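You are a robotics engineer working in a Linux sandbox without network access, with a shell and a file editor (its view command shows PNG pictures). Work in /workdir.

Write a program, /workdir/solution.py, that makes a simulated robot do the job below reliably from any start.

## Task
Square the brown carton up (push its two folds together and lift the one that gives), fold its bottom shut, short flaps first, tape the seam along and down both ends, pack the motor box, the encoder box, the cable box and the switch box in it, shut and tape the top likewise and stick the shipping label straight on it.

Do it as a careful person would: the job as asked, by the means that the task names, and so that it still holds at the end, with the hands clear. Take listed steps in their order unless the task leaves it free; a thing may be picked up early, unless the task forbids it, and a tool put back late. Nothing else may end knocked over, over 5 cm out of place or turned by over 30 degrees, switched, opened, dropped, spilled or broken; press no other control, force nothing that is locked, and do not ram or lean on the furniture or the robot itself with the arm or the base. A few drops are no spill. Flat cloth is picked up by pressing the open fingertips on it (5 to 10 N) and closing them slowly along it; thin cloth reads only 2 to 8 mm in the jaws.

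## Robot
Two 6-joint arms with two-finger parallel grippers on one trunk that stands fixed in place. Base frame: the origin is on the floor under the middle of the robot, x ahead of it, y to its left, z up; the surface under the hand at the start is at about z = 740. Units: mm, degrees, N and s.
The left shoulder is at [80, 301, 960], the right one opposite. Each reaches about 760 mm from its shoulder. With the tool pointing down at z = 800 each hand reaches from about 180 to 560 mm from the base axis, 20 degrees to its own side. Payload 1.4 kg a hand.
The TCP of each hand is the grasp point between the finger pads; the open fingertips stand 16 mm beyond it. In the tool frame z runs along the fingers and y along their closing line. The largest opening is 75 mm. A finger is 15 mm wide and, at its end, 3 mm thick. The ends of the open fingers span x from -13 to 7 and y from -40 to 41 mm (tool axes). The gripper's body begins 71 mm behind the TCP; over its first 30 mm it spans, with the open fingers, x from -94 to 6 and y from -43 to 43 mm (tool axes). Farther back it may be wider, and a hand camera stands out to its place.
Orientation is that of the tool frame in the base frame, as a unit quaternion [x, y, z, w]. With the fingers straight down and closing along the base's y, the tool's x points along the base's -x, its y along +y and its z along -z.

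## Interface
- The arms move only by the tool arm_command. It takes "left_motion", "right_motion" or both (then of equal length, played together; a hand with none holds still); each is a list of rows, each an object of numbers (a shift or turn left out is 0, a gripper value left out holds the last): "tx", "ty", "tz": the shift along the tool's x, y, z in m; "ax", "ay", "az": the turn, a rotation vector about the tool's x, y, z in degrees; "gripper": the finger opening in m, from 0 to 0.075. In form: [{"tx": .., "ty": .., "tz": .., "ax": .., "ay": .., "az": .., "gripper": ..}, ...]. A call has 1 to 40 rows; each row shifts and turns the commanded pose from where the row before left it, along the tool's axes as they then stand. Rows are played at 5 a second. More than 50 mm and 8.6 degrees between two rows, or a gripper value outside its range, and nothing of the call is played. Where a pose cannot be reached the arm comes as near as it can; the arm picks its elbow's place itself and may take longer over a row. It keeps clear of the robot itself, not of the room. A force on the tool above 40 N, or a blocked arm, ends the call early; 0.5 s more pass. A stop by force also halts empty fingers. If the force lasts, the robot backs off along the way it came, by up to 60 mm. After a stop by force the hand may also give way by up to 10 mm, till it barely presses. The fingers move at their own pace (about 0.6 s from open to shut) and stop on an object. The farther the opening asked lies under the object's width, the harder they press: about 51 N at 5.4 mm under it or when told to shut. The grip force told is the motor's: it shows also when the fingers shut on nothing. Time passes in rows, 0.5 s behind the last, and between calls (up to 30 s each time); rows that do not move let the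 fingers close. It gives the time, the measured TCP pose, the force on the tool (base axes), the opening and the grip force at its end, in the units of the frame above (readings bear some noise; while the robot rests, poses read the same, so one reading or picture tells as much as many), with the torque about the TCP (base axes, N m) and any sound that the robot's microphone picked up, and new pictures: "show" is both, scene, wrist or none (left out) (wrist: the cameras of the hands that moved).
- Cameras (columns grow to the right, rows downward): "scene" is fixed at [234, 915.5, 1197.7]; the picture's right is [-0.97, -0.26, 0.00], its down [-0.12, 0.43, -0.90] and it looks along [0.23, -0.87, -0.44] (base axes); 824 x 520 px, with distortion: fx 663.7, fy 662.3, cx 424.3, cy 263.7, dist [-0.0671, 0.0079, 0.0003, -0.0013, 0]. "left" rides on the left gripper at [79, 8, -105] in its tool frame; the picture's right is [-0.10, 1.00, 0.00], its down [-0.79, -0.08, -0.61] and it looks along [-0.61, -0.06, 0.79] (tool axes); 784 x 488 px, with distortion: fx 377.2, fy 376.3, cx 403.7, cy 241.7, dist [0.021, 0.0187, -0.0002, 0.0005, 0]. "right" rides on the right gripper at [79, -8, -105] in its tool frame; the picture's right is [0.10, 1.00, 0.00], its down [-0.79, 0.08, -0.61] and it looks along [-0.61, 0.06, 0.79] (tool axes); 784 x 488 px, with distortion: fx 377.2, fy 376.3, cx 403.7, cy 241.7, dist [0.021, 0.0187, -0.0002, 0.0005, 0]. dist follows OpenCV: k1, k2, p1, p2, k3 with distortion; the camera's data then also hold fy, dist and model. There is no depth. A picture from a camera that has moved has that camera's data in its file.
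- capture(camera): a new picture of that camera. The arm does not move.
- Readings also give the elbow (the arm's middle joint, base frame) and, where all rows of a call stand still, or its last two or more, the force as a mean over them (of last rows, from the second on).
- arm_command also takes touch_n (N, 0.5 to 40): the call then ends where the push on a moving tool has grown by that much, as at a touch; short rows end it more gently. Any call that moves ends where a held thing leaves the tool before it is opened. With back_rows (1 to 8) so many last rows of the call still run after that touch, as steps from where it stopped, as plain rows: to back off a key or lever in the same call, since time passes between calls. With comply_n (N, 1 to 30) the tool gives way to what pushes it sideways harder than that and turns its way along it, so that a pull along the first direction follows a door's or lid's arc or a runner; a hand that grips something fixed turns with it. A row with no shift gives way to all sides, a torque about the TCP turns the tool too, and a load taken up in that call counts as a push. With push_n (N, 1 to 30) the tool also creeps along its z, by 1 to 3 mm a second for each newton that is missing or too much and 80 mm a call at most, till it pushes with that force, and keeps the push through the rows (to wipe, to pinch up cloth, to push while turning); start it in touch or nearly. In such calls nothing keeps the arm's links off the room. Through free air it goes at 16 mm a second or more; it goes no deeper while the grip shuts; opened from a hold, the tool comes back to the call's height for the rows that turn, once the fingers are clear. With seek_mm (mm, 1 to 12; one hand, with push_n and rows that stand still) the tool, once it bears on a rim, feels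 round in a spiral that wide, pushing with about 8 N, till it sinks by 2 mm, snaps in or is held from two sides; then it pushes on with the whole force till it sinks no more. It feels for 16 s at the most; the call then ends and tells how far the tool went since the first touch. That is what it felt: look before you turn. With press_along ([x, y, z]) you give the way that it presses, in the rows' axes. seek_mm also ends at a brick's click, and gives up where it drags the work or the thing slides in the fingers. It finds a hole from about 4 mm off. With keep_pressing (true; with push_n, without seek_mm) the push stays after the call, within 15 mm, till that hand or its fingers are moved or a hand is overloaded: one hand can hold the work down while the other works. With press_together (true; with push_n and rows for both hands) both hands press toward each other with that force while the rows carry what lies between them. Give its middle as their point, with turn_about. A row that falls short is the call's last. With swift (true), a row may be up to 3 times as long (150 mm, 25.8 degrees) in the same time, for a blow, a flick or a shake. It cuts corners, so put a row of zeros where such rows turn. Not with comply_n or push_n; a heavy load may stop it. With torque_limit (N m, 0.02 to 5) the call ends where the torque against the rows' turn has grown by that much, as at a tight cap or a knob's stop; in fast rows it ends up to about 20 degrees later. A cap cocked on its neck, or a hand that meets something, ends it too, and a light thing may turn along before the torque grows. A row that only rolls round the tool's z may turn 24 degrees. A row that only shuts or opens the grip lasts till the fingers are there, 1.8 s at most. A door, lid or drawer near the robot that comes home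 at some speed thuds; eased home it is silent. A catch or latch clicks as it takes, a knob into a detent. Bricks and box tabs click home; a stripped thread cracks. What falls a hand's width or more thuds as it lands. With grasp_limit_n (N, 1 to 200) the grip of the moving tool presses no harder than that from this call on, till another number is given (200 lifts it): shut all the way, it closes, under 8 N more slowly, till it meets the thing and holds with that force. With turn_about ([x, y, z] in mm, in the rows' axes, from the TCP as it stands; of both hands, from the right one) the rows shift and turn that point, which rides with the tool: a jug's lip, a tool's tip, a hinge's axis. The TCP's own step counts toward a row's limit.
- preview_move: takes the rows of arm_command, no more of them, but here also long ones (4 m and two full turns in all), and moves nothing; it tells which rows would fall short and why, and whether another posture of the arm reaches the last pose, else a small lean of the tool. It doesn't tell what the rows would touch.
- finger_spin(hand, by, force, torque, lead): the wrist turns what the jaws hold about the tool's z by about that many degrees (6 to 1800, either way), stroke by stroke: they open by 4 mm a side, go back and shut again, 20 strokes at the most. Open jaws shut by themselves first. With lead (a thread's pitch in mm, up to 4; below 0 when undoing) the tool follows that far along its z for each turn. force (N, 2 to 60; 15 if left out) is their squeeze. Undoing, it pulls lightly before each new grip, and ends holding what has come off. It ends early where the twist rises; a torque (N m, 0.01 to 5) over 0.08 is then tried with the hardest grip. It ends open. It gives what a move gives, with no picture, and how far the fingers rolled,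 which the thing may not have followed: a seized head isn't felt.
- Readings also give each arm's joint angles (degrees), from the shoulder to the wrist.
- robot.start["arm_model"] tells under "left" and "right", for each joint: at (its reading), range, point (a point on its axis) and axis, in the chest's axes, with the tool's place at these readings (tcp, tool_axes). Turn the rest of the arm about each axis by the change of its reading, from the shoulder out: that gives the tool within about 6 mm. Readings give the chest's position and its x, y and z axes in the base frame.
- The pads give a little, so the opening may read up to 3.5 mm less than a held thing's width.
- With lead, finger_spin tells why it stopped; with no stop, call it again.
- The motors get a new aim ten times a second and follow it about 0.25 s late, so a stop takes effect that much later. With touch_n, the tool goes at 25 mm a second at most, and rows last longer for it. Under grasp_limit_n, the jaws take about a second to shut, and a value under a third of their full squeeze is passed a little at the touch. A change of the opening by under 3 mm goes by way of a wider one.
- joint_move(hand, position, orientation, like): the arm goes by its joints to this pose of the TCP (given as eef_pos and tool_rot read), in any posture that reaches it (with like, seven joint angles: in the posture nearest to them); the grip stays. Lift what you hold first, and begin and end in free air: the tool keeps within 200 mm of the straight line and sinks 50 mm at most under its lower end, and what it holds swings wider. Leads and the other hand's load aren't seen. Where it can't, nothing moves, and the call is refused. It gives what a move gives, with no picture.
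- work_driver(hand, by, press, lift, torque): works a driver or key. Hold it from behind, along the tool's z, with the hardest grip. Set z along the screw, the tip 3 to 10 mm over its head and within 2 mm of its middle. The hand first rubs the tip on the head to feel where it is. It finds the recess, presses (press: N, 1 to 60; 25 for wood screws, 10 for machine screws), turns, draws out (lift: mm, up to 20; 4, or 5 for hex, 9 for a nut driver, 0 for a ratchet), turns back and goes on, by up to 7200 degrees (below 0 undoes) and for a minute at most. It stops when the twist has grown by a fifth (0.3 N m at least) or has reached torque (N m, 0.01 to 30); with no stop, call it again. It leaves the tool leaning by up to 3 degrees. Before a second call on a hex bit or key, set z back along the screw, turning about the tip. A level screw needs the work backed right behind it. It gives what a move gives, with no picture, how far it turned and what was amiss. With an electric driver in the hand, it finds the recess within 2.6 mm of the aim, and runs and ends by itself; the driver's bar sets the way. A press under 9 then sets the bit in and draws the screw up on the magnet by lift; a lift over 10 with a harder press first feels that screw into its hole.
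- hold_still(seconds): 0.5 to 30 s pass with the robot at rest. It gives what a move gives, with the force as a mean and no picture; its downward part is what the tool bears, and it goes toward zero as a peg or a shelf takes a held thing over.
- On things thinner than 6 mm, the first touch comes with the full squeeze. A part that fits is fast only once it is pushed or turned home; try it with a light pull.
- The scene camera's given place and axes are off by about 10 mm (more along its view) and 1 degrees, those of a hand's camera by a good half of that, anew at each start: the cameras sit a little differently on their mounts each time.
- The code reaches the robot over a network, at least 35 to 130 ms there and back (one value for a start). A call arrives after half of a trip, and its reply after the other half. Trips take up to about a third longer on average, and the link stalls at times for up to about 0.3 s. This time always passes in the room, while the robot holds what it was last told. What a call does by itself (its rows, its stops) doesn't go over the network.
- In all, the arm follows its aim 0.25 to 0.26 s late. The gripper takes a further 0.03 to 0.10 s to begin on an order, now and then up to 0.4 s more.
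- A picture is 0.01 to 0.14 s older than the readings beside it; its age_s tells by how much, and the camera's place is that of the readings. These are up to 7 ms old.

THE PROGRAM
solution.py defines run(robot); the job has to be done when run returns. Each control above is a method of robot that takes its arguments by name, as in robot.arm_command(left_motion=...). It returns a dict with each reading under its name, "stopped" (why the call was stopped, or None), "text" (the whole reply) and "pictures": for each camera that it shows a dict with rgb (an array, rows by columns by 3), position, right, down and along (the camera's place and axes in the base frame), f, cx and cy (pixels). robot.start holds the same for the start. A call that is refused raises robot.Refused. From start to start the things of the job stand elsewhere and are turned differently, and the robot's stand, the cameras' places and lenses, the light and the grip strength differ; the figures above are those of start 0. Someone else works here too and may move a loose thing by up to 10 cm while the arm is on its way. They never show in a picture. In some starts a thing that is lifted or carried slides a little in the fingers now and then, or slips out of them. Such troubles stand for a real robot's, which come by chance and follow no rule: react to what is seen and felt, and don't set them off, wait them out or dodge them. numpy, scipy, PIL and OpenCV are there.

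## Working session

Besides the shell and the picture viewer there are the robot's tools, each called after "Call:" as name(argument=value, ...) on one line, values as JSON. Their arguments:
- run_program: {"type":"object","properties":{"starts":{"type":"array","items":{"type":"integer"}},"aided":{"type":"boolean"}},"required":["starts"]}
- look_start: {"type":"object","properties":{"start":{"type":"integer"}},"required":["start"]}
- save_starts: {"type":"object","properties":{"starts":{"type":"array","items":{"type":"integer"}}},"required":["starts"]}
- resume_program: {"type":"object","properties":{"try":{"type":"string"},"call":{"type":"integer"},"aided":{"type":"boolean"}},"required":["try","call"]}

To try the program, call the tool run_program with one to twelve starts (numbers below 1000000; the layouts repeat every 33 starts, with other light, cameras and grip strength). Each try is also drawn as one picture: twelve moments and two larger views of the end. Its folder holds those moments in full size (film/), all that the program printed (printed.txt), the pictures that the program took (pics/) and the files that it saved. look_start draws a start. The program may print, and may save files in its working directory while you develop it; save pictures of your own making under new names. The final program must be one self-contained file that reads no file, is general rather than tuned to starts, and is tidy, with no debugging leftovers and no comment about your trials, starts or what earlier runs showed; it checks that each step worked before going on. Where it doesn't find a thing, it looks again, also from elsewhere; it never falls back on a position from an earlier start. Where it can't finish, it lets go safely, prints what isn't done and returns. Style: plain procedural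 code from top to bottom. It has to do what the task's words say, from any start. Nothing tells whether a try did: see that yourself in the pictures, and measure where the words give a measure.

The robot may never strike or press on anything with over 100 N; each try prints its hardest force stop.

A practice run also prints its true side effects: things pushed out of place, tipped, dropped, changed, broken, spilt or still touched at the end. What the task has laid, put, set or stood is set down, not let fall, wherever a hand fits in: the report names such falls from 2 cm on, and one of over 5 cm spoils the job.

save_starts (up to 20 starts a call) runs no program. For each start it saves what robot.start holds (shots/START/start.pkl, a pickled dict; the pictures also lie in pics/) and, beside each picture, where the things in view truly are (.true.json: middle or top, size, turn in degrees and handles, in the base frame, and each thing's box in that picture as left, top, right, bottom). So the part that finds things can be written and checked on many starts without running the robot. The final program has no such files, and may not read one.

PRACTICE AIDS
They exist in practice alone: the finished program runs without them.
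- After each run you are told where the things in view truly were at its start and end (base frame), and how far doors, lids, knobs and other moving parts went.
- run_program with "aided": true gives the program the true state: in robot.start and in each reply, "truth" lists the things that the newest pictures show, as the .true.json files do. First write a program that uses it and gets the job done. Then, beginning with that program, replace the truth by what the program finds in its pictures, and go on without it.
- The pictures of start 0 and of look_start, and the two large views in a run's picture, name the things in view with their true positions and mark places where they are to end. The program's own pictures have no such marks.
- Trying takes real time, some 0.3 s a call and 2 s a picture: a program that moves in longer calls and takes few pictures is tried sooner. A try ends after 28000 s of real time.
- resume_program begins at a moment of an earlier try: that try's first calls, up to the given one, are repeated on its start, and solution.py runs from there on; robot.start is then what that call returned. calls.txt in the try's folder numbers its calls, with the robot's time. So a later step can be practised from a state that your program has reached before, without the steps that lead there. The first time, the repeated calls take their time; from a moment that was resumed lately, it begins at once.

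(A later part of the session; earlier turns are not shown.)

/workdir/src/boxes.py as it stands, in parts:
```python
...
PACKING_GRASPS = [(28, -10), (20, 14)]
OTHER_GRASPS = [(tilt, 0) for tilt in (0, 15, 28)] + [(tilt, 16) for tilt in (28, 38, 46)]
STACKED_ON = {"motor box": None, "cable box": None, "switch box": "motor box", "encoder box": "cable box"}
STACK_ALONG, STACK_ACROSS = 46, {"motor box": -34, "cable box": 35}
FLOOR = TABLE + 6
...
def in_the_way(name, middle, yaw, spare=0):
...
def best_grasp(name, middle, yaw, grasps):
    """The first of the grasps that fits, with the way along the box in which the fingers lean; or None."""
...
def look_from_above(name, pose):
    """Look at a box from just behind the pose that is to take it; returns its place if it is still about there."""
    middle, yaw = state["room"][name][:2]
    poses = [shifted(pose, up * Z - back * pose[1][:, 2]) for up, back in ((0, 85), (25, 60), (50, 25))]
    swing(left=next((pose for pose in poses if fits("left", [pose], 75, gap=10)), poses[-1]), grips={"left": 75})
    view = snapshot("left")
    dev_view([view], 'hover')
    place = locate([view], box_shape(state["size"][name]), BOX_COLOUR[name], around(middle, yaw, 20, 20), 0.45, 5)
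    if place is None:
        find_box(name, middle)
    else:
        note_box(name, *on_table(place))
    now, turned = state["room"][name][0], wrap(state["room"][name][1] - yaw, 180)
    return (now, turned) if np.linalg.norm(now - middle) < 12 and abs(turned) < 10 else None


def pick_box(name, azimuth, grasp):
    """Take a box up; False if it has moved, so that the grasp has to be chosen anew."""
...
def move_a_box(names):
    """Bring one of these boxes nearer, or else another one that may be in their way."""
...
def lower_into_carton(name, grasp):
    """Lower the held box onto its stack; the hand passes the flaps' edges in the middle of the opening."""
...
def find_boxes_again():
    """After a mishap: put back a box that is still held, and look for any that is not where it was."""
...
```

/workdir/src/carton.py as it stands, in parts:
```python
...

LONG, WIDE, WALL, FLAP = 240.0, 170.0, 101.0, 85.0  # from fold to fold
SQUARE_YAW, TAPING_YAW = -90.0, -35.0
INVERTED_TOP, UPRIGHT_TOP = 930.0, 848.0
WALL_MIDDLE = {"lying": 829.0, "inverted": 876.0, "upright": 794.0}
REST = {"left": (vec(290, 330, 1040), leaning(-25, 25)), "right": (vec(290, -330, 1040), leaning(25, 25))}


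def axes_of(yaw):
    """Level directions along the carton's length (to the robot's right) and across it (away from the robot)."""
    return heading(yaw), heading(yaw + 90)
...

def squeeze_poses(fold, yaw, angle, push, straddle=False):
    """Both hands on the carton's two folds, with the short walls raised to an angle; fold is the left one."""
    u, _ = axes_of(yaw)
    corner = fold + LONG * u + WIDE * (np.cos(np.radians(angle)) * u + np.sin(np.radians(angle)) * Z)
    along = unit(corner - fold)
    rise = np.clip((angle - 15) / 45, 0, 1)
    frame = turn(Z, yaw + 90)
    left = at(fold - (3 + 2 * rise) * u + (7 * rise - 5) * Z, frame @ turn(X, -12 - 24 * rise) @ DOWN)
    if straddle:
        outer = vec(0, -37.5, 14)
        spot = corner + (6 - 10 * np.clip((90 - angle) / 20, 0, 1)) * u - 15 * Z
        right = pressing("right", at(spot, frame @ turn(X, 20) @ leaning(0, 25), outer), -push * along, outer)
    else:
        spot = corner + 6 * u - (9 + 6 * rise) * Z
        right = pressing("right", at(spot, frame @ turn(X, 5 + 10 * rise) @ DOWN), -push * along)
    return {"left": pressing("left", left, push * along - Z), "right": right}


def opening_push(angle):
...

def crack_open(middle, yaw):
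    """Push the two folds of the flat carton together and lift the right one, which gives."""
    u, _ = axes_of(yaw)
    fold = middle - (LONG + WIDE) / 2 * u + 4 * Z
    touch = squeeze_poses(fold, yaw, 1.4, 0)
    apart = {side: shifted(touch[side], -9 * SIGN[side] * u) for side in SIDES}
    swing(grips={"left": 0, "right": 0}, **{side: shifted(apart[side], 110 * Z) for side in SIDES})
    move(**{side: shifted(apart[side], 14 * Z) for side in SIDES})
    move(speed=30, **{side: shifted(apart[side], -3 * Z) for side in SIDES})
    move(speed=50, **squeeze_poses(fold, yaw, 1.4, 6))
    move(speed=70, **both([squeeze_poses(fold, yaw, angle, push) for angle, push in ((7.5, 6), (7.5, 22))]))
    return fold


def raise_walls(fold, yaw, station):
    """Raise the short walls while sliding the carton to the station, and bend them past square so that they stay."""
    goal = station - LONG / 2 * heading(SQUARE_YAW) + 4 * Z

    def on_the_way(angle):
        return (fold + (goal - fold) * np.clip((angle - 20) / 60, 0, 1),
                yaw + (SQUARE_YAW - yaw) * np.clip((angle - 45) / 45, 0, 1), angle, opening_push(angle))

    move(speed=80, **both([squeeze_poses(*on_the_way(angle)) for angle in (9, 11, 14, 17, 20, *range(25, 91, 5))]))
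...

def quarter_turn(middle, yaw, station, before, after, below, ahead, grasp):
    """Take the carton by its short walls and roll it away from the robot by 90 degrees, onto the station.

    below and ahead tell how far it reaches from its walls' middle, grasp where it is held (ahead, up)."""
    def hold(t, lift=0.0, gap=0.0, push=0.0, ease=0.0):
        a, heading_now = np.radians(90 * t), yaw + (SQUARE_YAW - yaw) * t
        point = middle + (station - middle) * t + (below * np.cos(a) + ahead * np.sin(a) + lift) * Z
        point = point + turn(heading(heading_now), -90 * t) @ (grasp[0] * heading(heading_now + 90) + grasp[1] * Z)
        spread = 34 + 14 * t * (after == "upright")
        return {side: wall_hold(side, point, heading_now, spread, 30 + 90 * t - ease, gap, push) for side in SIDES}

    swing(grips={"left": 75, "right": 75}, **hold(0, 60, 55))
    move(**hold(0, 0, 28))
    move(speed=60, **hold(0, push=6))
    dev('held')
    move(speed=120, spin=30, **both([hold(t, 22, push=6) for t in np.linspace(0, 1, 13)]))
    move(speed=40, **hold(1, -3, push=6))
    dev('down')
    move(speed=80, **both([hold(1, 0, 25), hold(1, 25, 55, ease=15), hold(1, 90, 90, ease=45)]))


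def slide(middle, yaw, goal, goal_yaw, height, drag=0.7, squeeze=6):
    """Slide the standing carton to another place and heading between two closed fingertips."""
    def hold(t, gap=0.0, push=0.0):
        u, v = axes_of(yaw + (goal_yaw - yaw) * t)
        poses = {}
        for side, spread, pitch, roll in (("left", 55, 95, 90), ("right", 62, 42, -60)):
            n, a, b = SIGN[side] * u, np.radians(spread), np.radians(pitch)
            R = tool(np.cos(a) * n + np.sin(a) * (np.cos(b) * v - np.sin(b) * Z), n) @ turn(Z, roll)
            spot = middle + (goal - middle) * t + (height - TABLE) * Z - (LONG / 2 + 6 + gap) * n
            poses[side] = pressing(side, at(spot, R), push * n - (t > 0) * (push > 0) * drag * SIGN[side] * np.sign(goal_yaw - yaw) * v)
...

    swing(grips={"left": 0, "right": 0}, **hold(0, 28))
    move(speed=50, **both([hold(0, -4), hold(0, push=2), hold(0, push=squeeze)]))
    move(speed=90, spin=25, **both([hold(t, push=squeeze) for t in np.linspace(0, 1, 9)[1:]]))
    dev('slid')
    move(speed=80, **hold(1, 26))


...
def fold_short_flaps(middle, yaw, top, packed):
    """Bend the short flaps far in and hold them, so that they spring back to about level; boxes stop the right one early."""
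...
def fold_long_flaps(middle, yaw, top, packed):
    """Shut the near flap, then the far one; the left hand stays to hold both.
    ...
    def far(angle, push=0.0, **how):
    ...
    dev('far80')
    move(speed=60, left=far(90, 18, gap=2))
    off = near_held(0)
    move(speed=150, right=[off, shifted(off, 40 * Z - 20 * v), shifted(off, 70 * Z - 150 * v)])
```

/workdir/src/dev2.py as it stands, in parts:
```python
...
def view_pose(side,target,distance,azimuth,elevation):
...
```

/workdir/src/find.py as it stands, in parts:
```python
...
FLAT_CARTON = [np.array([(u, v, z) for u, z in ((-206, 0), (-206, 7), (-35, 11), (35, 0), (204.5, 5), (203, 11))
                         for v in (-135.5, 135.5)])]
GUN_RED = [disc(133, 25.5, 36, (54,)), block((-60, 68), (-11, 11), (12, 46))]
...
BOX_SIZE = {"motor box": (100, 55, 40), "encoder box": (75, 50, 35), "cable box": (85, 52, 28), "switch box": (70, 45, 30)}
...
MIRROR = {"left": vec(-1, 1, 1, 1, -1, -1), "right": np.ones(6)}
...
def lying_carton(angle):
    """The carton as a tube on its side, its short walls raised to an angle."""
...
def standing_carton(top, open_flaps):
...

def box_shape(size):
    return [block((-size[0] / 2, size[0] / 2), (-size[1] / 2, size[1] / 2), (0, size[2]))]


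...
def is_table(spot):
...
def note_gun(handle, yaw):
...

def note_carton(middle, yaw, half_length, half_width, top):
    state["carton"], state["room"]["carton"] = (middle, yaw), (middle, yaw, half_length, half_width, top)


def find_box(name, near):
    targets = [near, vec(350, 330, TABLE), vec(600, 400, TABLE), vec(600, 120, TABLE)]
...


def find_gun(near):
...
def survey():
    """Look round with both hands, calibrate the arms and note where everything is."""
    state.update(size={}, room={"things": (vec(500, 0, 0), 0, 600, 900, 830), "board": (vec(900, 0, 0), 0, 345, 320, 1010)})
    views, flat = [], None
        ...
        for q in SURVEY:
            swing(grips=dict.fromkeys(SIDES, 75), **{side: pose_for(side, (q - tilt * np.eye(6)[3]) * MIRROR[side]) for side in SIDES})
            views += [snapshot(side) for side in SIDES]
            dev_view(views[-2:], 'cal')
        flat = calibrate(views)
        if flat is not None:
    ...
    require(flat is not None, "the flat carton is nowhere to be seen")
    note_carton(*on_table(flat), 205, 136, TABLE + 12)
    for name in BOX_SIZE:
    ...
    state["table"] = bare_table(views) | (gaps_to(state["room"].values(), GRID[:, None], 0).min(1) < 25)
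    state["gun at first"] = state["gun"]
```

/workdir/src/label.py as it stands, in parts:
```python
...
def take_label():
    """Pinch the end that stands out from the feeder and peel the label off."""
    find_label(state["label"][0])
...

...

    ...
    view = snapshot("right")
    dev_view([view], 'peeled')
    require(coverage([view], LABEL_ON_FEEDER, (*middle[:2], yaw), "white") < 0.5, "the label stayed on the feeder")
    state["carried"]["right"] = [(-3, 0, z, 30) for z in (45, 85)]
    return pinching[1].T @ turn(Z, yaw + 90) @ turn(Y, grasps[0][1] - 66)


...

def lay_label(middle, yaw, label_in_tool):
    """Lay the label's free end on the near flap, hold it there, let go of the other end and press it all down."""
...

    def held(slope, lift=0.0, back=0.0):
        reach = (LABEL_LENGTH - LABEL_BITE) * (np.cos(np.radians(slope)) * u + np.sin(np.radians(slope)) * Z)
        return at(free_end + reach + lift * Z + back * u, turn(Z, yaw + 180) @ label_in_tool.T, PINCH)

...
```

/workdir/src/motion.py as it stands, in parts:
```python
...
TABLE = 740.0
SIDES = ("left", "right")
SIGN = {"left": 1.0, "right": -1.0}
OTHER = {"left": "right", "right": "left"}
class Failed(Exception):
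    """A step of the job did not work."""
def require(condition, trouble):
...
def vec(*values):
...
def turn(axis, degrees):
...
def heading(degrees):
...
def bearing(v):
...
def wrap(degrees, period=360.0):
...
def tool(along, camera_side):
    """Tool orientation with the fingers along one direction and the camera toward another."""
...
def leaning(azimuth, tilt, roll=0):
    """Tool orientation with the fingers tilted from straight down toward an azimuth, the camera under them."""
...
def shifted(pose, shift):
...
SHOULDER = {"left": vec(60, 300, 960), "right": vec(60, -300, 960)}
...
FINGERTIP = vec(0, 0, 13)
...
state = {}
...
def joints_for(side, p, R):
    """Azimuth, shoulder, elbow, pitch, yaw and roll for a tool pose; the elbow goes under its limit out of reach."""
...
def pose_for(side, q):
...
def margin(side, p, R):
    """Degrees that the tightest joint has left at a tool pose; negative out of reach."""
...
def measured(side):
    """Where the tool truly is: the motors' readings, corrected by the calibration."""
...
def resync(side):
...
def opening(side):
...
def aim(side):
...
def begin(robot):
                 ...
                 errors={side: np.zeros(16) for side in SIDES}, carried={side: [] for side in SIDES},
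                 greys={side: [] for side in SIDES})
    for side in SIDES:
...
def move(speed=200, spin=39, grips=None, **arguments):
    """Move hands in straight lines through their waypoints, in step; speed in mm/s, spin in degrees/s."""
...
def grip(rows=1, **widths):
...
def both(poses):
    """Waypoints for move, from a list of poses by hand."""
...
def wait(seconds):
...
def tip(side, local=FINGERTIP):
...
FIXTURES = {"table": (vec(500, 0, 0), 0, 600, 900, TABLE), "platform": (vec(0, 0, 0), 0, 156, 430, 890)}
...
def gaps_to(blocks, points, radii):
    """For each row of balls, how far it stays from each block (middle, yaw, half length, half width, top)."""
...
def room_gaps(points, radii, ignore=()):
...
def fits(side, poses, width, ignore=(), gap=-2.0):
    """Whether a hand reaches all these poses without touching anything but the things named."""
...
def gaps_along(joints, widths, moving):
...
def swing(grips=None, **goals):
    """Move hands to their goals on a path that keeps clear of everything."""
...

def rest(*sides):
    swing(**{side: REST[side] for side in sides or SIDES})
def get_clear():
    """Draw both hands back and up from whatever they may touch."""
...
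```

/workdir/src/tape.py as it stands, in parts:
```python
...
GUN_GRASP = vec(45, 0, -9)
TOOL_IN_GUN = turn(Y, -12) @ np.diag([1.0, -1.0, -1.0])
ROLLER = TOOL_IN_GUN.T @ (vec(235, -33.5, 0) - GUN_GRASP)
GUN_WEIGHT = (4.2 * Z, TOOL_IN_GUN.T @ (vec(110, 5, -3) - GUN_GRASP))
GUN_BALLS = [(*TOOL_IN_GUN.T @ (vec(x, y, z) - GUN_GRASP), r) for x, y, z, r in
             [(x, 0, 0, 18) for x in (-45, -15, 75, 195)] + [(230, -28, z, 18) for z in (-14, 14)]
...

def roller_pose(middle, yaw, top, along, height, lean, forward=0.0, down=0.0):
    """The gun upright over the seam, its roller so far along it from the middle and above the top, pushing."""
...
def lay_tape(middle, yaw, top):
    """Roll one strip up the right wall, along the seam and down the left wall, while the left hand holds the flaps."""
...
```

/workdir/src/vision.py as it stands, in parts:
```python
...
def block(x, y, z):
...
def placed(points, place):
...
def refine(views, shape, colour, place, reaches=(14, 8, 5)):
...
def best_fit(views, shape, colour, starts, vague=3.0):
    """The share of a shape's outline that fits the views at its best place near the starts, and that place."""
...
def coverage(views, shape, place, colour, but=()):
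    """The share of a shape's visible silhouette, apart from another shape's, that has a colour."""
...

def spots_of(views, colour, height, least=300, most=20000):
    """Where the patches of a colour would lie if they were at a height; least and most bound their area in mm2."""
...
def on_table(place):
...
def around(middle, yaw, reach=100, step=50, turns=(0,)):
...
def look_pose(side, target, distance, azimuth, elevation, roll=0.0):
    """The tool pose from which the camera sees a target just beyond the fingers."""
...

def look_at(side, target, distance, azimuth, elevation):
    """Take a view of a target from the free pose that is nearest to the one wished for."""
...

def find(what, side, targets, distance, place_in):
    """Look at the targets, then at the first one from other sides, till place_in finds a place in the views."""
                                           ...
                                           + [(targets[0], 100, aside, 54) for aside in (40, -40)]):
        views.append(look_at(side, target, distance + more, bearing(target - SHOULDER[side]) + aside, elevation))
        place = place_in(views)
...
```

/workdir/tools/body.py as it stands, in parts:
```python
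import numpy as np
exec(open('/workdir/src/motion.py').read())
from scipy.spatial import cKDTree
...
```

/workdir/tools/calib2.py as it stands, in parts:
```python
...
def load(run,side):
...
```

```bash
cd /workdir; df -h . | tail -1; mkdir -p src/old; cp src/*.py src/old/; cp tools/build.sh tools/build_old.sh
python3 - <<'E'
import re
def sub(f,a,b,n=1):
    s=open(f).read(); assert s.count(a)>=1,(f,a); assert n==0 or s.count(a)==n,(f,a,s.count(a)); open(f,'w').write(s.replace(a,b))
def cut(f,a,b,new=''):
    s=open(f).read(); i=s.index(a); j=s.index(b,i) if b else len(s); open(f,'w').write(s[:i]+new+s[j:])
# vision: view_pose / look_at
cut('src/vision.py','def look_at(','def find(what','''def view_pose(side, target, distance, azimuth, elevation, roll=0):
    """The free pose for looking at a target that is nearest to the one wished for."""
    options = [(abs(more) / 6 + abs(aside) / 3 + abs(steeper) + abs(other - roll) / 5, distance + more, azimuth + aside, elevation + steeper, other)
               for more in (-100, -50, 0, 50, 120, 200) for aside in range(-60, 61, 15) for steeper in range(-32, 41, 8)
               for other in (0, 25, -25) if 26 < elevation + steeper < 87]
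    for _, *option in sorted(options):
        pose = look_pose(side, target, *option)
        if margin(side, *pose) > 6:
            joints = {side: joints_for(side, *pose)[None], OTHER[side]: joints_for(OTHER[side], *measured(OTHER[side]))[None]}
            if gaps_along(joints, dict.fromkeys(SIDES, vec(75)), [side]).min() > 25:
                return pose
    raise Failed(f"the {side} hand has no room to look from")


def look_from(**poses):
    swing(grips={side: 75 for side in poses if not state["carried"][side]}, **poses)
    return [snapshot(side) for side in poses]


''')
sub('src/vision.py','''views.append(look_at(side, target, distance + more, bearing(target - SHOULDER[side]) + aside, elevation))''','''views += look_from(**{side: view_pose(side, target, distance + more, bearing(target - SHOULDER[side]) + aside, elevation)})''')
# find
sub('src/find.py',"            dev_view(views[-2:], 'cal')\n",'')
sub('src/find.py','''            swing(grips=dict.fromkeys(SIDES, 75), **{side: pose_for(side, (q - tilt * np.eye(6)[3]) * MIRROR[side]) for side in SIDES})
            views += [snapshot(side) for side in SIDES]
''','''            views += look_from(**{side: pose_for(side, (q - tilt * np.eye(6)[3]) * MIRROR[side]) for side in SIDES})
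''')
sub('src/find.py','''def box_shape(size):''','''INVERTED_TOP, UPRIGHT_TOP = 930.0, 848.0
STAGES = {"flat": FLAT_CARTON, "a tube": lying_carton(84), "lying on its side": [block((-124, 124), (-136, 54), (0, 178))],
          **{f"{how} at the {end}": standing_carton(top, open_flaps) for end, top in (("bottom", INVERTED_TOP), ("top", UPRIGHT_TOP))
             for how, open_flaps in (("open", 4), ("half shut", 2), ("shut", 0))}}


def box_shape(size):''')
cut('src/find.py','def note_carton(','def find_box(','''def note_carton(stage, middle, yaw, seen=False):
    length, width, height = abs(np.concatenate(STAGES[stage])).max(0)
    state["room"]["carton"] = (middle, yaw, length, width, TABLE + height)
    state.update(stage=stage, carton=(middle, yaw), seen=seen)


def carton_views(sides=SIDES, azimuth=66, distance=455):
    middle, *_, top = state["room"]["carton"]
    target = middle + (top - TABLE) / 2 * Z
    elevation = np.interp(target[2], (750, 800, 870), (52, 44, 35))
    return look_from(**{side: view_pose(side, target, distance, -azimuth * SIGN[side], elevation, 25 * SIGN[side]) for side in sides})


def find_carton(*stages, sides=SIDES):
    """Look for the carton near where it was, and note which of these stages it shows; returns the views."""
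    views = []
    for azimuth, distance in ((66, 455), (36, 505), (81, 505)):
        views += carton_views(sides, azimuth, distance)
        starts = around(*state["carton"], turns=(-20, 0, 20))
        fitting, place, stage = max((best_fit(views, STAGES[stage], "card", starts, 5) + (stage,) for stage in stages), key=lambda fit: fit[0])
        if fitting > 0.45:
            note_carton(stage, *on_table(place), seen=True)
            dev_carton(views)
            return views
    raise Failed("the carton is not " + " or ".join(stages))


def carton():
    """The carton's place; it is looked for unless it has been seen since it was last touched."""
    if not state["seen"]:
        find_carton(state["stage"])
    return state["carton"]


''')
sub('src/find.py','note_carton(*on_table(flat), 205, 136, TABLE + 12)','note_carton("flat", *on_table(flat))')
sub('src/find.py','state.update(size={}, room=','state.update(size={}, box=None, packed=[], room=')
# carton
sub('src/carton.py','''INVERTED_TOP, UPRIGHT_TOP = 930.0, 848.0
WALL_MIDDLE = {"lying": 829.0, "inverted": 876.0, "upright": 794.0}
REST = {"left": (vec(290, 330, 1040), leaning(-25, 25)), "right": (vec(290, -330, 1040), leaning(25, 25))}
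''','')
sub('src/carton.py','LONG, WIDE, WALL, FLAP = 240.0, 170.0, 101.0, 85.0  # from fold to fold','LONG, WIDE = 240.0, 170.0  # from fold to fold')
sub('src/carton.py','SQUARE_YAW, TAPING_YAW = -90.0, -35.0','SQUARE_YAW, TAPING_YAW = -90.0, -34.0')
cut('src/carton.py','def rest(*sides)','def squeeze_poses','''def require_held(span, local=FINGERTIP):
    """Check that the fingertips stand as far apart as the carton between them is long."""
    apart = np.linalg.norm(tip("right", local) - tip("left", local))
    dev_note('apart', apart, span)
    require(abs(apart - span) < 20, "the hands did not get hold of the carton")


''')
cut('src/carton.py','def raise_walls','    wait(2)','''def on_the_way(fold, yaw, angle):
    """The left fold's place and the carton's yaw as it is squared and slid to its station."""
    goal = state["square"] - LONG / 2 * heading(SQUARE_YAW) + 4 * Z
    return fold + (goal - fold) * np.clip((angle - 20) / 60, 0, 1), yaw + (SQUARE_YAW - yaw) * np.clip((angle - 45) / 45, 0, 1)


def raise_walls(fold, yaw):
    """Raise the short walls while sliding the carton to the station, and bend them past square so that they stay."""
    goal, _ = on_the_way(fold, yaw, 90)
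    for angles, span in (((9, 11, 14, 17, 20, 25, 30, 35, 40, 45), 388), (range(50, 91, 5), 297)):
        move(speed=80, **both([squeeze_poses(*on_the_way(fold, yaw, angle), angle, opening_push(angle)) for angle in angles]))
        dev('arc')
        require_held(span)
''')
sub('src/carton.py','''def crack_open(middle, yaw):
    """Push the two folds of the flat carton together and lift the right one, which gives."""
    u, _ = axes_of(yaw)
    fold = middle - (LONG + WIDE) / 2 * u + 4 * Z
''','''def left_fold(middle, yaw):
    return middle - (LONG + WIDE) / 2 * heading(yaw) + 4 * Z


def crack_open(middle, yaw):
    """Push the two folds of the flat carton together and lift the right one, which gives."""
    u, fold = heading(yaw), left_fold(middle, yaw)
''')
sub('src/carton.py','''    move(**{side: shifted(apart[side], 14 * Z) for side in SIDES})
''','''    require_still_there(SIDES, FLAT_CARTON, "card", middle, yaw, "carton")
    move(**{side: shifted(apart[side], 14 * Z) for side in SIDES})
''')
sub('src/carton.py','''    move(speed=50, **squeeze_poses(fold, yaw, 1.4, 6))
''','''    move(speed=50, **squeeze_poses(fold, yaw, 1.4, 6))
    require_held(419)
''')
sub('src/carton.py','''((7.5, 6), (7.5, 22))]))
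    return fold
''','''((7.5, 6), (7.5, 22))]))
''')
sub('src/carton.py','def quarter_turn(middle, yaw, station, before, after, below, ahead, grasp):','def quarter_turn(middle, yaw, below, ahead, grasp):')
sub('src/carton.py','point = middle + (station - middle) * t + (below','point = middle + (state["square"] - middle) * t + (below')
sub('src/carton.py','spread = 34 + 14 * t * (after == "upright")','spread = 34 + 14 * t * (ahead < 60)')
sub('src/carton.py',"    dev('held')\n","    dev('held')\n    require_held(248, vec(7, 0, 14))\n")
sub('src/carton.py',"hold(0, push=2), hold(0, push=squeeze)]))\n","hold(0, push=2), hold(0, push=squeeze)]))\n    require_held(252)\n")
sub('src/carton.py','''    move(speed=60, left=far(90, 18, gap=2))
''','''    move(speed=60, left=far(90, 18, gap=2))
    dev_note('held flaps', tip("left")[2] - top, tip("right")[2] - top)
    require(max(tip(side)[2] for side in SIDES) < top + 16, "the long flaps did not go down")
''')
sub('src/vision.py','def spots_of(','''def require_still_there(sides, shape, colour, middle, yaw, what):
    """Check from where the hands stand that a thing's outline is still where it was seen."""
    views, place = [snapshot(side) for side in sides], vec(*middle[:2], yaw)
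    now, _, fitting = refine(views, shape, colour, place, (24, 14, 8))
    dev_note('still there', now - place, fitting, coverage(views, shape, place, colour))
    require(fitting > 0.4 and np.abs(now - place).max() < 14, f"the {what} is no longer where it was seen")


def spots_of(''')
# tape
cut('src/tape.py','GUN_BALLS =','def roller_pose','''GUN_PARTS = np.array([(x, 0, 0, 18) for x in (-45, -15, 75, 195)] + [(230, -28, z, 18) for z in (-14, 14)]
                     + [(133 + x, 25.5 + y, 0, 32) for x in (-20, 20) for y in (-20, 20)])
GUN_BALLS = [(*TOOL_IN_GUN.T @ (part[:3] - GUN_GRASP), part[3]) for part in GUN_PARTS]
GUN_BLOCKS, ROLL, HANDLE_WIDTH = ("roll", "handle", "roller"), vec(133, 25.5, 0), 21.8


def over_handle(handle, yaw, height):
    return handle + 10 * heading(yaw) + height * Z, tool(-Z, -heading(yaw))


def lying_gun_pose(handle, yaw, lift=0.0):
    frame = turn(Z, yaw)
    return handle + (29 + lift) * Z + frame @ GUN_GRASP, frame @ TOOL_IN_GUN


def gun_path(goal, goal_yaw):
    """Places of the gun on its way to another one, turning about its roll."""
    handle, yaw = state["gun"]
    start, end = handle + turn(Z, yaw) @ ROLL, goal + turn(Z, goal_yaw) @ ROLL
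    return [(start + t * (end - start) - turn(Z, yaw + t * (goal_yaw - yaw)) @ ROLL, yaw + t * (goal_yaw - yaw)) for t in np.linspace(0, 1, 6)]


def gun_points(handle, yaw):
    return (handle + 29 * Z + GUN_PARTS[:, :3] @ turn(Z, yaw).T)[None]


def gun_is_ready(handle, yaw):
    """Whether the gun, lying so, is out of the carton's way and can be taken up for taping."""
    roll = handle + turn(Z, yaw) @ ROLL
    return (roll[1] < -325 and gaps_to(state["needed"][1:], gun_points(handle, yaw), GUN_PARTS[:, 3]).min() > 0
            and fits("right", [lying_gun_pose(handle, yaw, lift) for lift in (0, 110, 170)], 60, GUN_BLOCKS, -4))


def gun_parking():
    """A place near the gun's own at which it is ready."""
    handle, yaw = state["gun"]
    roll = handle + turn(Z, yaw) @ ROLL
    options = [(abs(angle - 54) + np.hypot(dx, dy) / 3, angle, dx, dy) for angle in range(42, 71, 4)
               for dx in range(-100, 101, 20) for dy in (0, -15, -30, -50)]
    least = min(room_gaps(gun_points(handle, yaw), GUN_PARTS[:, 3], ("table", *GUN_BLOCKS)).min() - 1, 10)
    for _, angle, dx, dy in sorted(options):
        spot = vec(roll[0] + dx, min(roll[1], -338) + dy, TABLE)
        goal = spot - turn(Z, angle) @ ROLL
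        if (is_table(spot - 40 * heading(angle)) and all(gun_is_ready(goal + 8 * way * Y, angle + 3 * way) for way in (-1, 1))
                and all(room_gaps(gun_points(*place), GUN_PARTS[:, 3], ("table", *GUN_BLOCKS)).min() > least
                        and fits("right", [over_handle(*place, height) for height in (26, 130)], 66, GUN_BLOCKS, -4)
                        for place in gun_path(goal, angle))):
            return goal, angle
    raise Failed("there is no room for the tape gun")


def grasp_gun(hover, near, at_handle):
    swing(right=hover, grips={"right": 64})
    require_still_there(["right"], GUN_RED, "gun red", *state["gun"], "tape gun")
    move(speed=120, right=[near, at_handle])
    grip(right=0)
    dev_note('gun width', opening("right"))
    state["holds gun"] = abs(opening("right") - HANDLE_WIDTH) < 3
    if not state["holds gun"]:
        grip(right=64)
        raise Failed("the fingers missed the tape gun's handle")


def shift_gun(goal, goal_yaw):
    """Move and turn the gun as it lies on the table."""
    path = gun_path(goal, goal_yaw)
    grasp_gun(*(over_handle(*path[0], height) for height in (130, 45, 26)))
    try:
        state["load"]["right"] = (4.2 * Z, vec(-100, 0, 0))
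        move(speed=110, spin=33, right=[over_handle(*place, 34) for place in path] + [over_handle(*path[-1], 28)])
        note_gun(goal, goal_yaw)
    finally:
        state["load"]["right"], state["holds gun"] = None, False
        move(right=(vec(*aim("right")[0][:2], TABLE + 26), aim("right")[1]))
        grip(right=64)
    move(right=over_handle(*path[-1], 130))


def take_gun():
    grasp_gun(*(lying_gun_pose(*state["gun"], lift) for lift in (110, 20, -2)))
    state["load"]["right"], state["carried"]["right"] = GUN_WEIGHT, GUN_BALLS
    for name in GUN_BLOCKS:
        del state["room"][name]
    move(speed=120, right=lying_gun_pose(*state["gun"], 170))


def lay_gun_down():
    handle, yaw = state["gun"]
    swing(right=lying_gun_pose(handle, yaw, 170))
    move(speed=120, right=lying_gun_pose(handle, yaw, 16))
    move(speed=40, right=lying_gun_pose(handle, yaw, -1))
    state["load"]["right"], state["carried"]["right"], state["holds gun"] = None, [], False
    move(right=lying_gun_pose(handle, yaw, -2))
    grip(right=60)
    note_gun(handle, yaw)
    move(right=lying_gun_pose(handle, yaw, 110))


''')
sub('src/find.py','state.update(size={}, box=None, packed=[], room=','state.update(size={}, packed=[], room=')
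sub('src/motion.py','''greys={side: [] for side in SIDES})''','''greys={side: [] for side in SIDES}, box=None, gun_held=False)''')
sub('src/tape.py','state["holds gun"]','state["gun_held"]',0)
sub('src/find.py','state["gun at first"]','state["gun_at_first"]')
# boxes
sub('src/boxes.py',"    dev_view([view], 'hover')\n",'')
sub('src/boxes.py','{"motor box": None, "cable box": None, "switch box": "motor box", "encoder box": "cable box"}','{"motor box": None, "encoder box": None, "cable box": "motor box", "switch box": "encoder box"}')
sub('src/boxes.py','{"motor box": -34, "cable box": 35}','{"motor box": -34, "encoder box": 35}')
# label
sub('src/label.py',"    dev_view([view], 'peeled')\n",'')
sub('src/label.py','''    return pinching[1].T @ turn(Z, yaw + 90) @ turn(Y, grasps[0][1] - 66)''','''    return grasps[0][0]''')
sub('src/label.py','peel the label off."""','peel the label off; returns the hand\'s skew to it."""')
sub('src/label.py','def lay_label(middle, yaw, label_in_tool)','def lay_label(middle, yaw, skew)')
sub('src/label.py','turn(Z, yaw + 180) @ label_in_tool.T','leaning(yaw + 180 + skew, 66, 90)')
E
cat > src/job.py <<'E'


# ---------------------------------------------------------------- the job

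def station(xs, y, yaw, half_width):
    """The first of these places at which the carton keeps clear of the instruction board."""
    rim = block(np.linspace(-124, 124, 9), np.linspace(-half_width, half_width, 9), (20,))
    x = next((x for x in xs if gaps_to([state["room"]["board", 60]], placed(rim, (x, y, yaw))[None], 0).min() > 12), xs[-1])
    return vec(x, y, TABLE)


def plan_room():
    """Choose where the carton is to stand, and note which part of the table it and the hands need."""
    middle, yaw = state["carton"]
    state["square"] = station(np.arange(np.clip(middle[0] - 45, 400, 435), 355, -5), 20, SQUARE_YAW, 136)
    state["taping"] = station(np.arange(435, 390, -5), -10, TAPING_YAW, 89)
    state["needed"] = [(vec(600, -200, 0), 0, 500, 375, 900), (state["square"] + vec(25, 135, 0), 0, 65, 140, 900)]
    for angle in (2, 30, 45, 60, 75, 90):
        (fold, heading_now), length = on_the_way(left_fold(middle, yaw), yaw, angle), LONG + WIDE * np.cos(np.radians(angle))
        u, v = axes_of(heading_now)
        state["needed"] += [(fold + length / 2 * u, heading_now, length / 2 + 4 * (angle > 2), 134 + 8 * (angle > 2), 900),
                            (fold - 24 * u + 15 * v, heading_now, 26, 45, 900)]
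    state["needed"].append((middle + 225 * heading(yaw), yaw, 22, 40, 900))


def make_gun_ready():
    for _ in range(3):
        find_gun(state["room"]["roll"][0])
        dev_gun()
        if gun_is_ready(*state["gun"]):
            return
        shift_gun(*gun_parking())
    raise Failed("the tape gun does not stay where it is put")


def put_gun_back():
    goal, goal_yaw = state["gun_at_first"]
    for _ in range(3):
        find_gun(state["room"]["roll"][0])
        dev_gun()
        if np.linalg.norm(state["gun"][0] - goal) < 20 and abs(state["gun"][1] - goal_yaw) < 10:
            return
        shift_gun(goal, goal_yaw)
    raise Failed("the tape gun does not stay where it is put")


def make_room():
    """Move the tape gun and the boxes out of the way of the carton."""
    plan_room()
    rest("left")
    make_gun_ready()
    rest("right")
    for _ in range(12):
        names = [name for name in BOX_SIZE if in_the_way(name, *state["room"][name][:2])]
        if not names:
            return
        move_a_box(names)
    raise Failed("the boxes are still in the way")


def square_up():
    middle, yaw = carton()
    crack_open(middle, yaw)
    raise_walls(left_fold(middle, yaw), yaw)
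    note_carton("a tube", state["square"], SQUARE_YAW)
    carton()


def turn_over(after, below, ahead, grasp):
    quarter_turn(*carton(), below, ahead, grasp)
    note_carton(after, state["square"], SQUARE_YAW)
    carton()


def bring_to(station_name):
    """Slide the standing carton to a station."""
    goal, goal_yaw = state[station_name], SQUARE_YAW if station_name == "square" else TAPING_YAW
    off, turned = (14, 3.5) if station_name == "taping" else (25, 6)
    for _ in range(4):
        middle, yaw = carton()
        if np.linalg.norm(middle - goal) < off and abs(yaw - goal_yaw) < turned:
            return
        slide(middle, yaw, goal, goal_yaw, *((812, 1.5, 9) if state["packed"] else (890, 0.7, 6)))
        note_carton(state["stage"], goal, goal_yaw)
    raise Failed("the carton does not go where it is pushed")


def fold_short(end, top):
    bring_to("square")
    fold_short_flaps(*carton(), top, end == "top")
    note_carton(f"half shut at the {end}", *state["carton"])
    carton()


def shut_and_tape(end, top):
    make_gun_ready()
    bring_to("taping")
    fold_long_flaps(*carton(), top, end == "top")
    note_carton(f"shut at the {end}", *state["carton"])
    find_carton(state["stage"], sides=["right"])
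    take_gun()
    lay_tape(*state["carton"], top)
    note_carton(state["stage"], *state["carton"])
    rest("left")
    lay_gun_down()
    carton()


def pack(name):
    bring_to("square")
    rest("right")
    for _ in range(8):
        taking = best_grasp(name, *state["room"][name][:2], PACKING_GRASPS)
        if taking is None:
            move_a_box([name])
        elif pick_box(name, *taking):
            lower_into_carton(name, taking[1])
            note_carton(state["stage"], *state["carton"])
            return
    raise Failed(f"the {name} cannot be taken up")


def stick_label():
    bring_to("square")
    rest("left")
    lay_label(*state["carton"], take_label())
    note_carton(state["stage"], *state["carton"])
    carton()


JOB = [("finding the things", survey), ("making room", make_room), ("squaring the carton", square_up),
       ("turning its bottom up", turn_over, "open at the bottom", 89, 136, (0, 20)),
       ("folding the short bottom flaps", fold_short, "bottom", INVERTED_TOP),
       ("shutting and taping the bottom", shut_and_tape, "bottom", INVERTED_TOP),
       ("sliding the carton back", bring_to, "square"),
       ("turning it on its side", turn_over, "lying on its side", 136, 89, (-20, 0)),
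       ("turning it upright", turn_over, "open at the top", 89, 54, (-30, 25)),
       *((f"packing the {name}", pack, name) for name in BOX_SIZE),
       ("folding the short top flaps", fold_short, "top", UPRIGHT_TOP),
       ("shutting and taping the top", shut_and_tape, "top", UPRIGHT_TOP),
       ("putting the tape gun back", put_gun_back), ("sticking the label on", stick_label), ("clearing the hands", rest)]


def let_go():
    """Put down what the hands hold and take them out of the way."""
    get_clear()
    with suppress(Failed):
        if state["gun_held"]:
            lay_gun_down()
        find_boxes_again()
    state["seen"] = False


def persist(step, *arguments):
    for _ in range(3):
        try:
            step(*arguments)
            return True
        except Failed as trouble:
            print(f"Trouble: {trouble}.")
            let_go()
    return False


def run(robot):
    begin(robot)
    for k, (_, *step) in enumerate(JOB):
        if not persist(*step):
            print("Not done: " + "; ".join(name for name, *_ in JOB[k:]) + ".")
            return
    print("The carton is packed, taped and labelled.")
E
cat > src/dev.py <<'E'


# ---------------------------------------------------------------- DEV ONLY
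import json, pickle, time, sys, glob, traceback
np.set_printoptions(precision=1, suppress=True, linewidth=200)
_log = open('log.txt', 'a', buffering=1)
_n = [0]
SHOW = None; QUIET = True; STOP_AFTER = 99; TRIES = 3; FIRST = [0]; STEP = [0]; SKIP = ()
def log(*a):
    print(*a, file=_log)
def _keep(): return {a: b for a, b in state.items() if a not in ('robot', 'reading')}
class Spy:
    def __init__(s, r):
        s.r = r; s.start = r.start; s.Refused = r.Refused; s.n = 0; s.last = 0; s.truth = r.start.get('truth'); s.t0 = time.time()
    def __getattr__(s, name):
        def f(**k):
            r = getattr(s.r, name)(**k); s.n += 1
            if 'truth' in r: s.truth = r['truth']
            if name != 'capture':
                s.last = s.n
                why = r.get('stopped') or 'out of reach' in r['text']
                with open('states.pkl', 'ab') as fh:
                    pickle.dump((s.n, r['time'], r['left_eef_pos'], r['right_eef_pos'], _keep(), [x for x in SIDES if why and x + '_motion' in k], STEP[0], False), fh)
                fr = sys._getframe(1)
                while fr.f_code.co_name in ('play', 'move', 'swing', 'grip', 'wait', 'rest'): fr = fr.f_back
                t = f"#{s.n} t={r['time']} {fr.f_code.co_name}"
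                for side in SIDES:
                    if side + '_motion' in k or name != 'arm_command':
                        state['reading'] = r; p = measured(side)[0]; e = p - state['aim'][side][0]
                        t += f" {side[0].upper()}{p} e{e} F{np.array(r[side+'_wrist_force'])} w{r[side+'_gripper_width']}"
                extra = [l for l in r['text'].split('\n') if not l.startswith(('left_', 'right_', 'time', 'chest', 'left joints', 'right joints'))]
                log(t, ' ; '.join(extra))
            return r
        return f
_tag = ['']
_picture = picture
def picture(c):
    pic = _picture(c); _n[0] += 1
    name = f's{_n[0]:03d}_{_tag[0]}_{c}'
    cv2.imwrite(name + '.png', pic['rgb'][..., ::-1])
    d = {k: v for k, v in pic.items() if k != 'rgb'}
    pickle.dump({'cam': d, 'truth': state['robot'].truth, 'state': _keep(), 'reading': {k: v for k, v in state['reading'].items() if k not in ('pictures', 'text', 'truth')}}, open(name + '.pkl', 'wb'))
    log('snap', name, 'call', state['robot'].n)
    return pic
_snapshot = snapshot
def snapshot(side):
    fr = sys._getframe(1)
    while fr.f_code.co_name in ('<listcomp>', 'look_from', 'find', 'carton_views'): fr = fr.f_back
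    _tag[0] = fr.f_code.co_name.replace('_', '').replace('requirestillthere', 'still'); return _snapshot(side)
def snap(*cams, tag=''):
    _tag[0] = tag.replace('_', ''); return [picture(c) for c in cams]
def truth(name=None):
    T = {t['name']: t for t in state['robot'].truth or []}
    return T if name is None else T.get(name)
def carton_log(keys=('left wall', 'flap')):
    o = []
    for n, t in sorted(truth().items()):
        if n == 'brown carton': o.append(f"c{t.get('centre')} yaw{t['yaw']} tilt{t.get('tilt')}")
        elif 'now' in t and any(k in n for k in keys): o.append(f"{''.join(w[:2] for w in n.split()[2:] if w != 'flap')}={t['now']:.0f}")
    log('   TRUE', ' '.join(o))
def dev(tag, cams=('scene',)):
    if SHOW is None or tag in SHOW:
        snap(*cams, tag=tag); carton_log()
        if 'label' in tag: label_log()
def label_log():
    t = truth('shipping label'); log('   TRUE label', t and {k: v for k, v in t.items() if k not in ('box', 'name', 'size')})
def dev_note(*a): log('   NOTE', *[np.round(x, 2) if isinstance(x, (float, np.ndarray)) else x for x in a])
def dev_fit(what, place, spread, fitting, n):
    log('   FIT', what, np.round(place, 1), 'sd', np.round(spread[:3], 2), f'share {fitting:.2f} views {n}')
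def dev_roll(point, m, yaw, top):
    u, v = axes_of(yaw); r = tip('right', ROLLER) - m
    log('      ROLL', np.array(point), f's {-r@u:.0f} z {r[2]+TABLE-top:.0f} v {r@v:.0f}')
def dev_gun():
    g = truth('red tape gun'); log('   GUN', state['gun'][0][:2], round(state['gun'][1], 1), 'true', g and (g['handles'][0], g['yaw'], g['tilt']))
def dev_carton(views):
    m, yaw = state['carton']; t = truth('brown carton'); st = state['stage']; e = ''
    if t:
        ty = wrap(t['yaw'] - yaw, 180) + yaw; u, v = axes_of(ty); c = vec(*t['centre'][:2], TABLE)
        w = truth('brown carton left wall') or truth('brown carton right wall') or {'now': 90}; a = np.radians(w['now'])
        c = c + 85 * np.cos(a) * u + (87 * np.sin(a) * v if 'bottom' in st else -87 * np.sin(a) * v if 'top' in st else 0)
        e = f'err u {(m-c)@u:.1f} v {(m-c)@v:.1f} yaw {yaw-ty:.1f}'
    log('   CARTON', st, m[:2], round(yaw, 1), e); carton_log()
_note_box = note_box
def note_box(name, middle, yaw):
    _note_box(name, middle, yaw); t = truth(name)
    log('   BOX', name, middle[:2], round(yaw), 'true', t and (t['centre'], t['yaw'], t['tilt']))
_play = play
def play(paths, grips=None, grip_at=0.0, **options):
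    for side, path in paths.items():
        m = [margin(side, *pose) for pose in path]
        if min(m) < 0.5:
            k = int(np.argmin(m)); log('   LOW MARGIN', side, round(min(m), 1), path[k][0], joints_for(side, *path[k]))
    return _play(paths, grips, grip_at, **options)
_fp = free_path
def free_path(ends, widths, moving):
    t = time.process_time(); j = _fp(ends, widths, moving); g = gaps_along(j, widths, moving); t = time.process_time() - t
    N = ['arms'] + [s[0] + ':' + str(n) for s in moving for n in {**FIXTURES, **state['room']}]; w = lambda r: f'{r.min():.0f} {N[r.argmin()]}'
    if t > 1.5 or g.min() < 8: log(f'   PLAN {sys._getframe(2).f_code.co_name} {t:.1f}s gap {w(g.min(0))} ends {w(g[0])}, {w(g[-1])}')
    return j
_begin = begin
def begin(robot):
    r = robot.start
    if r['time'] < 0.5: return _begin(Spy(robot))
    state.update(robot=Spy(robot), reading=r)
    for f in sorted(glob.glob('/workdir/runs/*/states.pkl'), reverse=True):
        C = []
        with open(f, 'rb') as fh:
            while True:
                try: n, t, lp, rp, keep, lost, step, boundary = pickle.load(fh)
                except Exception: break
                e = np.abs(np.r_[lp, rp] - np.r_[r['left_eef_pos'], r['right_eef_pos']]).max()
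                if abs(t - r["time"]) < 25 and e < 4.0: C.append((abs(t - r['time']) + 5 * e - boundary, t, keep, lost, n, step))
        if C:
            _, t, keep, lost, n, step = min(C, key=lambda c: c[0])
            state.update(keep); state['robot'].n = state['robot'].last = n; FIRST[0] = step; state['seen'] = False
            for side in lost: resync(side)
            log('resumed', f, n, 'step', step); return
    raise RuntimeError('NO STATE FOUND')
_k = [-1]
_let_go = let_go
def let_go():
    log('   TROUBLE', sys.exc_info()[1], [f'{f.name}:{f.lineno}' for f in traceback.extract_tb(sys.exc_info()[2])][1:5]); dev('trouble'); _let_go()
_persist = persist
def persist(step, *a):
    _k[0] += 1; k = STEP[0] = _k[0]
    if k < FIRST[0] or k > STOP_AFTER or k in SKIP: return True
    r = state['reading']; s = state['robot']
    log(f'STEP {k} {JOB[k][0]} | call {s.last} t={r["time"]} rt={time.time()-s.t0:.0f} cpu={time.process_time():.0f}')
    with open('states.pkl', 'ab') as fh: pickle.dump((s.last, r['time'], r['left_eef_pos'], r['right_eef_pos'], _keep(), [], k, True), fh)
    return _persist(step, *a)
E
rm src/dev2.py
cat > tools/build.sh <<'E'
#!/bin/bash
# build.sh [extra files]  -> dev build ; build.sh final -> production build
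cd /workdir; S="src/motion.py src/vision.py src/find.py src/carton.py src/tape.py src/boxes.py src/label.py src/job.py"
if [ "$1" = final ]; then cat $S | grep -vE '^\s*dev(_[a-z]+)?\(' > solution.py; else cat $S src/dev.py "$@" > solution.py; fi; python3 -m py_compile solution.py
E
tools/build.sh; python3 -m pyflakes solution.py 2>&1 | head
python3 - <<'E'
import pickle,glob
for s in (0,4,6,8):
    for f in sorted(glob.glob(f'/workdir/runs/082_start{s}/s*.pkl')):
        T={t['name']:t for t in pickle.load(open(f,'rb'))['truth']}
        if 'red tape gun' in T: print(s,T['red tape gun']['handles'],T['red tape gun']['yaw'], list(T)); break
print(pickle.load(open('/tmp/board.pkl','rb')))
E
```

```text
/dev/vda        252G  3.0G   79G   4% /
python3.13: No module named pyflakes
0 [[349.0, -349.0, 769.0]] 14.0 ['brown carton', 'motor box', 'brown carton inside', 'encoder box', 'cable box', 'switch box', 'shipping label', 'red tape gun', 'brown carton left bottom flap', 'brown carton front bottom flap', 'tennis ball', 'white dish', 'brown carton left wall']
4 [[305.0, -389.0, 769.0]] 10.0 ['brown carton', 'motor box', 'brown carton inside', 'encoder box', 'cable box', 'switch box', 'shipping label', 'red tape gun', 'tennis ball', 'white dish', 'brown carton left bottom flap', 'brown carton left wall', 'brown carton front bottom flap', 'brown carton right bottom flap', 'brown carton right wall', 'brown carton back bottom flap']
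6 [[456.0, -343.0, 769.0]] 7.0 ['brown carton', 'motor box', 'brown carton inside', 'encoder box', 'cable box', 'switch box', 'shipping label', 'tennis ball', 'white dish', 'brown carton right bottom flap', 'red tape gun', 'brown carton back bottom flap', 'brown carton right wall', 'brown carton left bottom flap', 'brown carton back wall', 'brown carton front bottom flap']
8 [[305.0, -439.0, 769.0]] 10.0 ['brown carton', 'motor box', 'brown carton inside', 'encoder box', 'cable box', 'switch box', 'shipping label', 'tennis ball', 'red tape gun', 'white dish', 'brown carton right bottom flap', 'brown carton back bottom flap', 'brown carton right wall', 'brown carton left bottom flap', 'brown carton back wall', 'brown carton left wall']
{0: array([759.46365822,  81.59412303, -92.53733475]), 1: array([606.69617894, -74.19959583, -90.14319402]), 2: array([853.09433551,  53.54858768, -90.22861492]), 3: array([692.51613075, -25.97950325, -89.69670404]), 4: array([805.43581399,  25.07054212, -89.49796737]), 5: array([768.14631899, -25.13982663, -99.16099907]), 6: array([ 598.88364644, -233.68261672,  -53.00191171]), 7: array([771.27790251,  72.47011495, -89.36125119]), 8: array([814.6287534 ,  -7.76297494, -88.55871679]), 9: array([767.92497234, -48.09285928, -86.83485014]), 10: array([769.81348191, 127.91352174, -91.77799446]), 11: array([821.5644853 ,  53.52287579, -90.2511745 ]), 12: array([745.84619774,  -7.38289326, -89.80703222]), 13: array([841.89297307, -92.70914195, -91.10710138]), 14: array([ 571.1063488 , -226.29863247,  -66.79323385]), 15: array([ 539.26058346, -186.06115915,  -75.90481846]), 16: array([ 520.53761642, -215.44371698,  -48.68613818]), 17: array([ 924.01033425,  179.02532283, -136.12359211]), 18: array([813.7942049 , -15.50700978, -91.31142914]), 19: array([679.83419314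,  -1.38731205, -78.51762362]), 20: array([849.26973974,  32.06388058, -87.81921822]), 21: array([ 484.34265032, -221.61260054,  -54.71159092]), 22: array([895.22576088,  86.12285175, -90.39315169]), 23: array([740.72800465, -49.69902406, -91.84369773]), 24: array([710.28501862,  99.65318916, -90.6283507 ]), 25: array([718.59426054,  95.37831667, -90.07262115]), 26: array([865.28164996, -33.59685481, -86.34079276]), 27: array([810.31963629,  -7.53265844, -89.88822573]), 28: array([748.48496856, -73.64354398, -90.65753135]), 29: array([675.86468078, -75.25701184, -85.26462871]), 30: array([799.62266181, -84.23249264, -87.05740653]), 31: array([768.87941974, -13.69492367, -91.86638553]), 32: array([807.95482584,  28.96500503, -89.99662605])}
```

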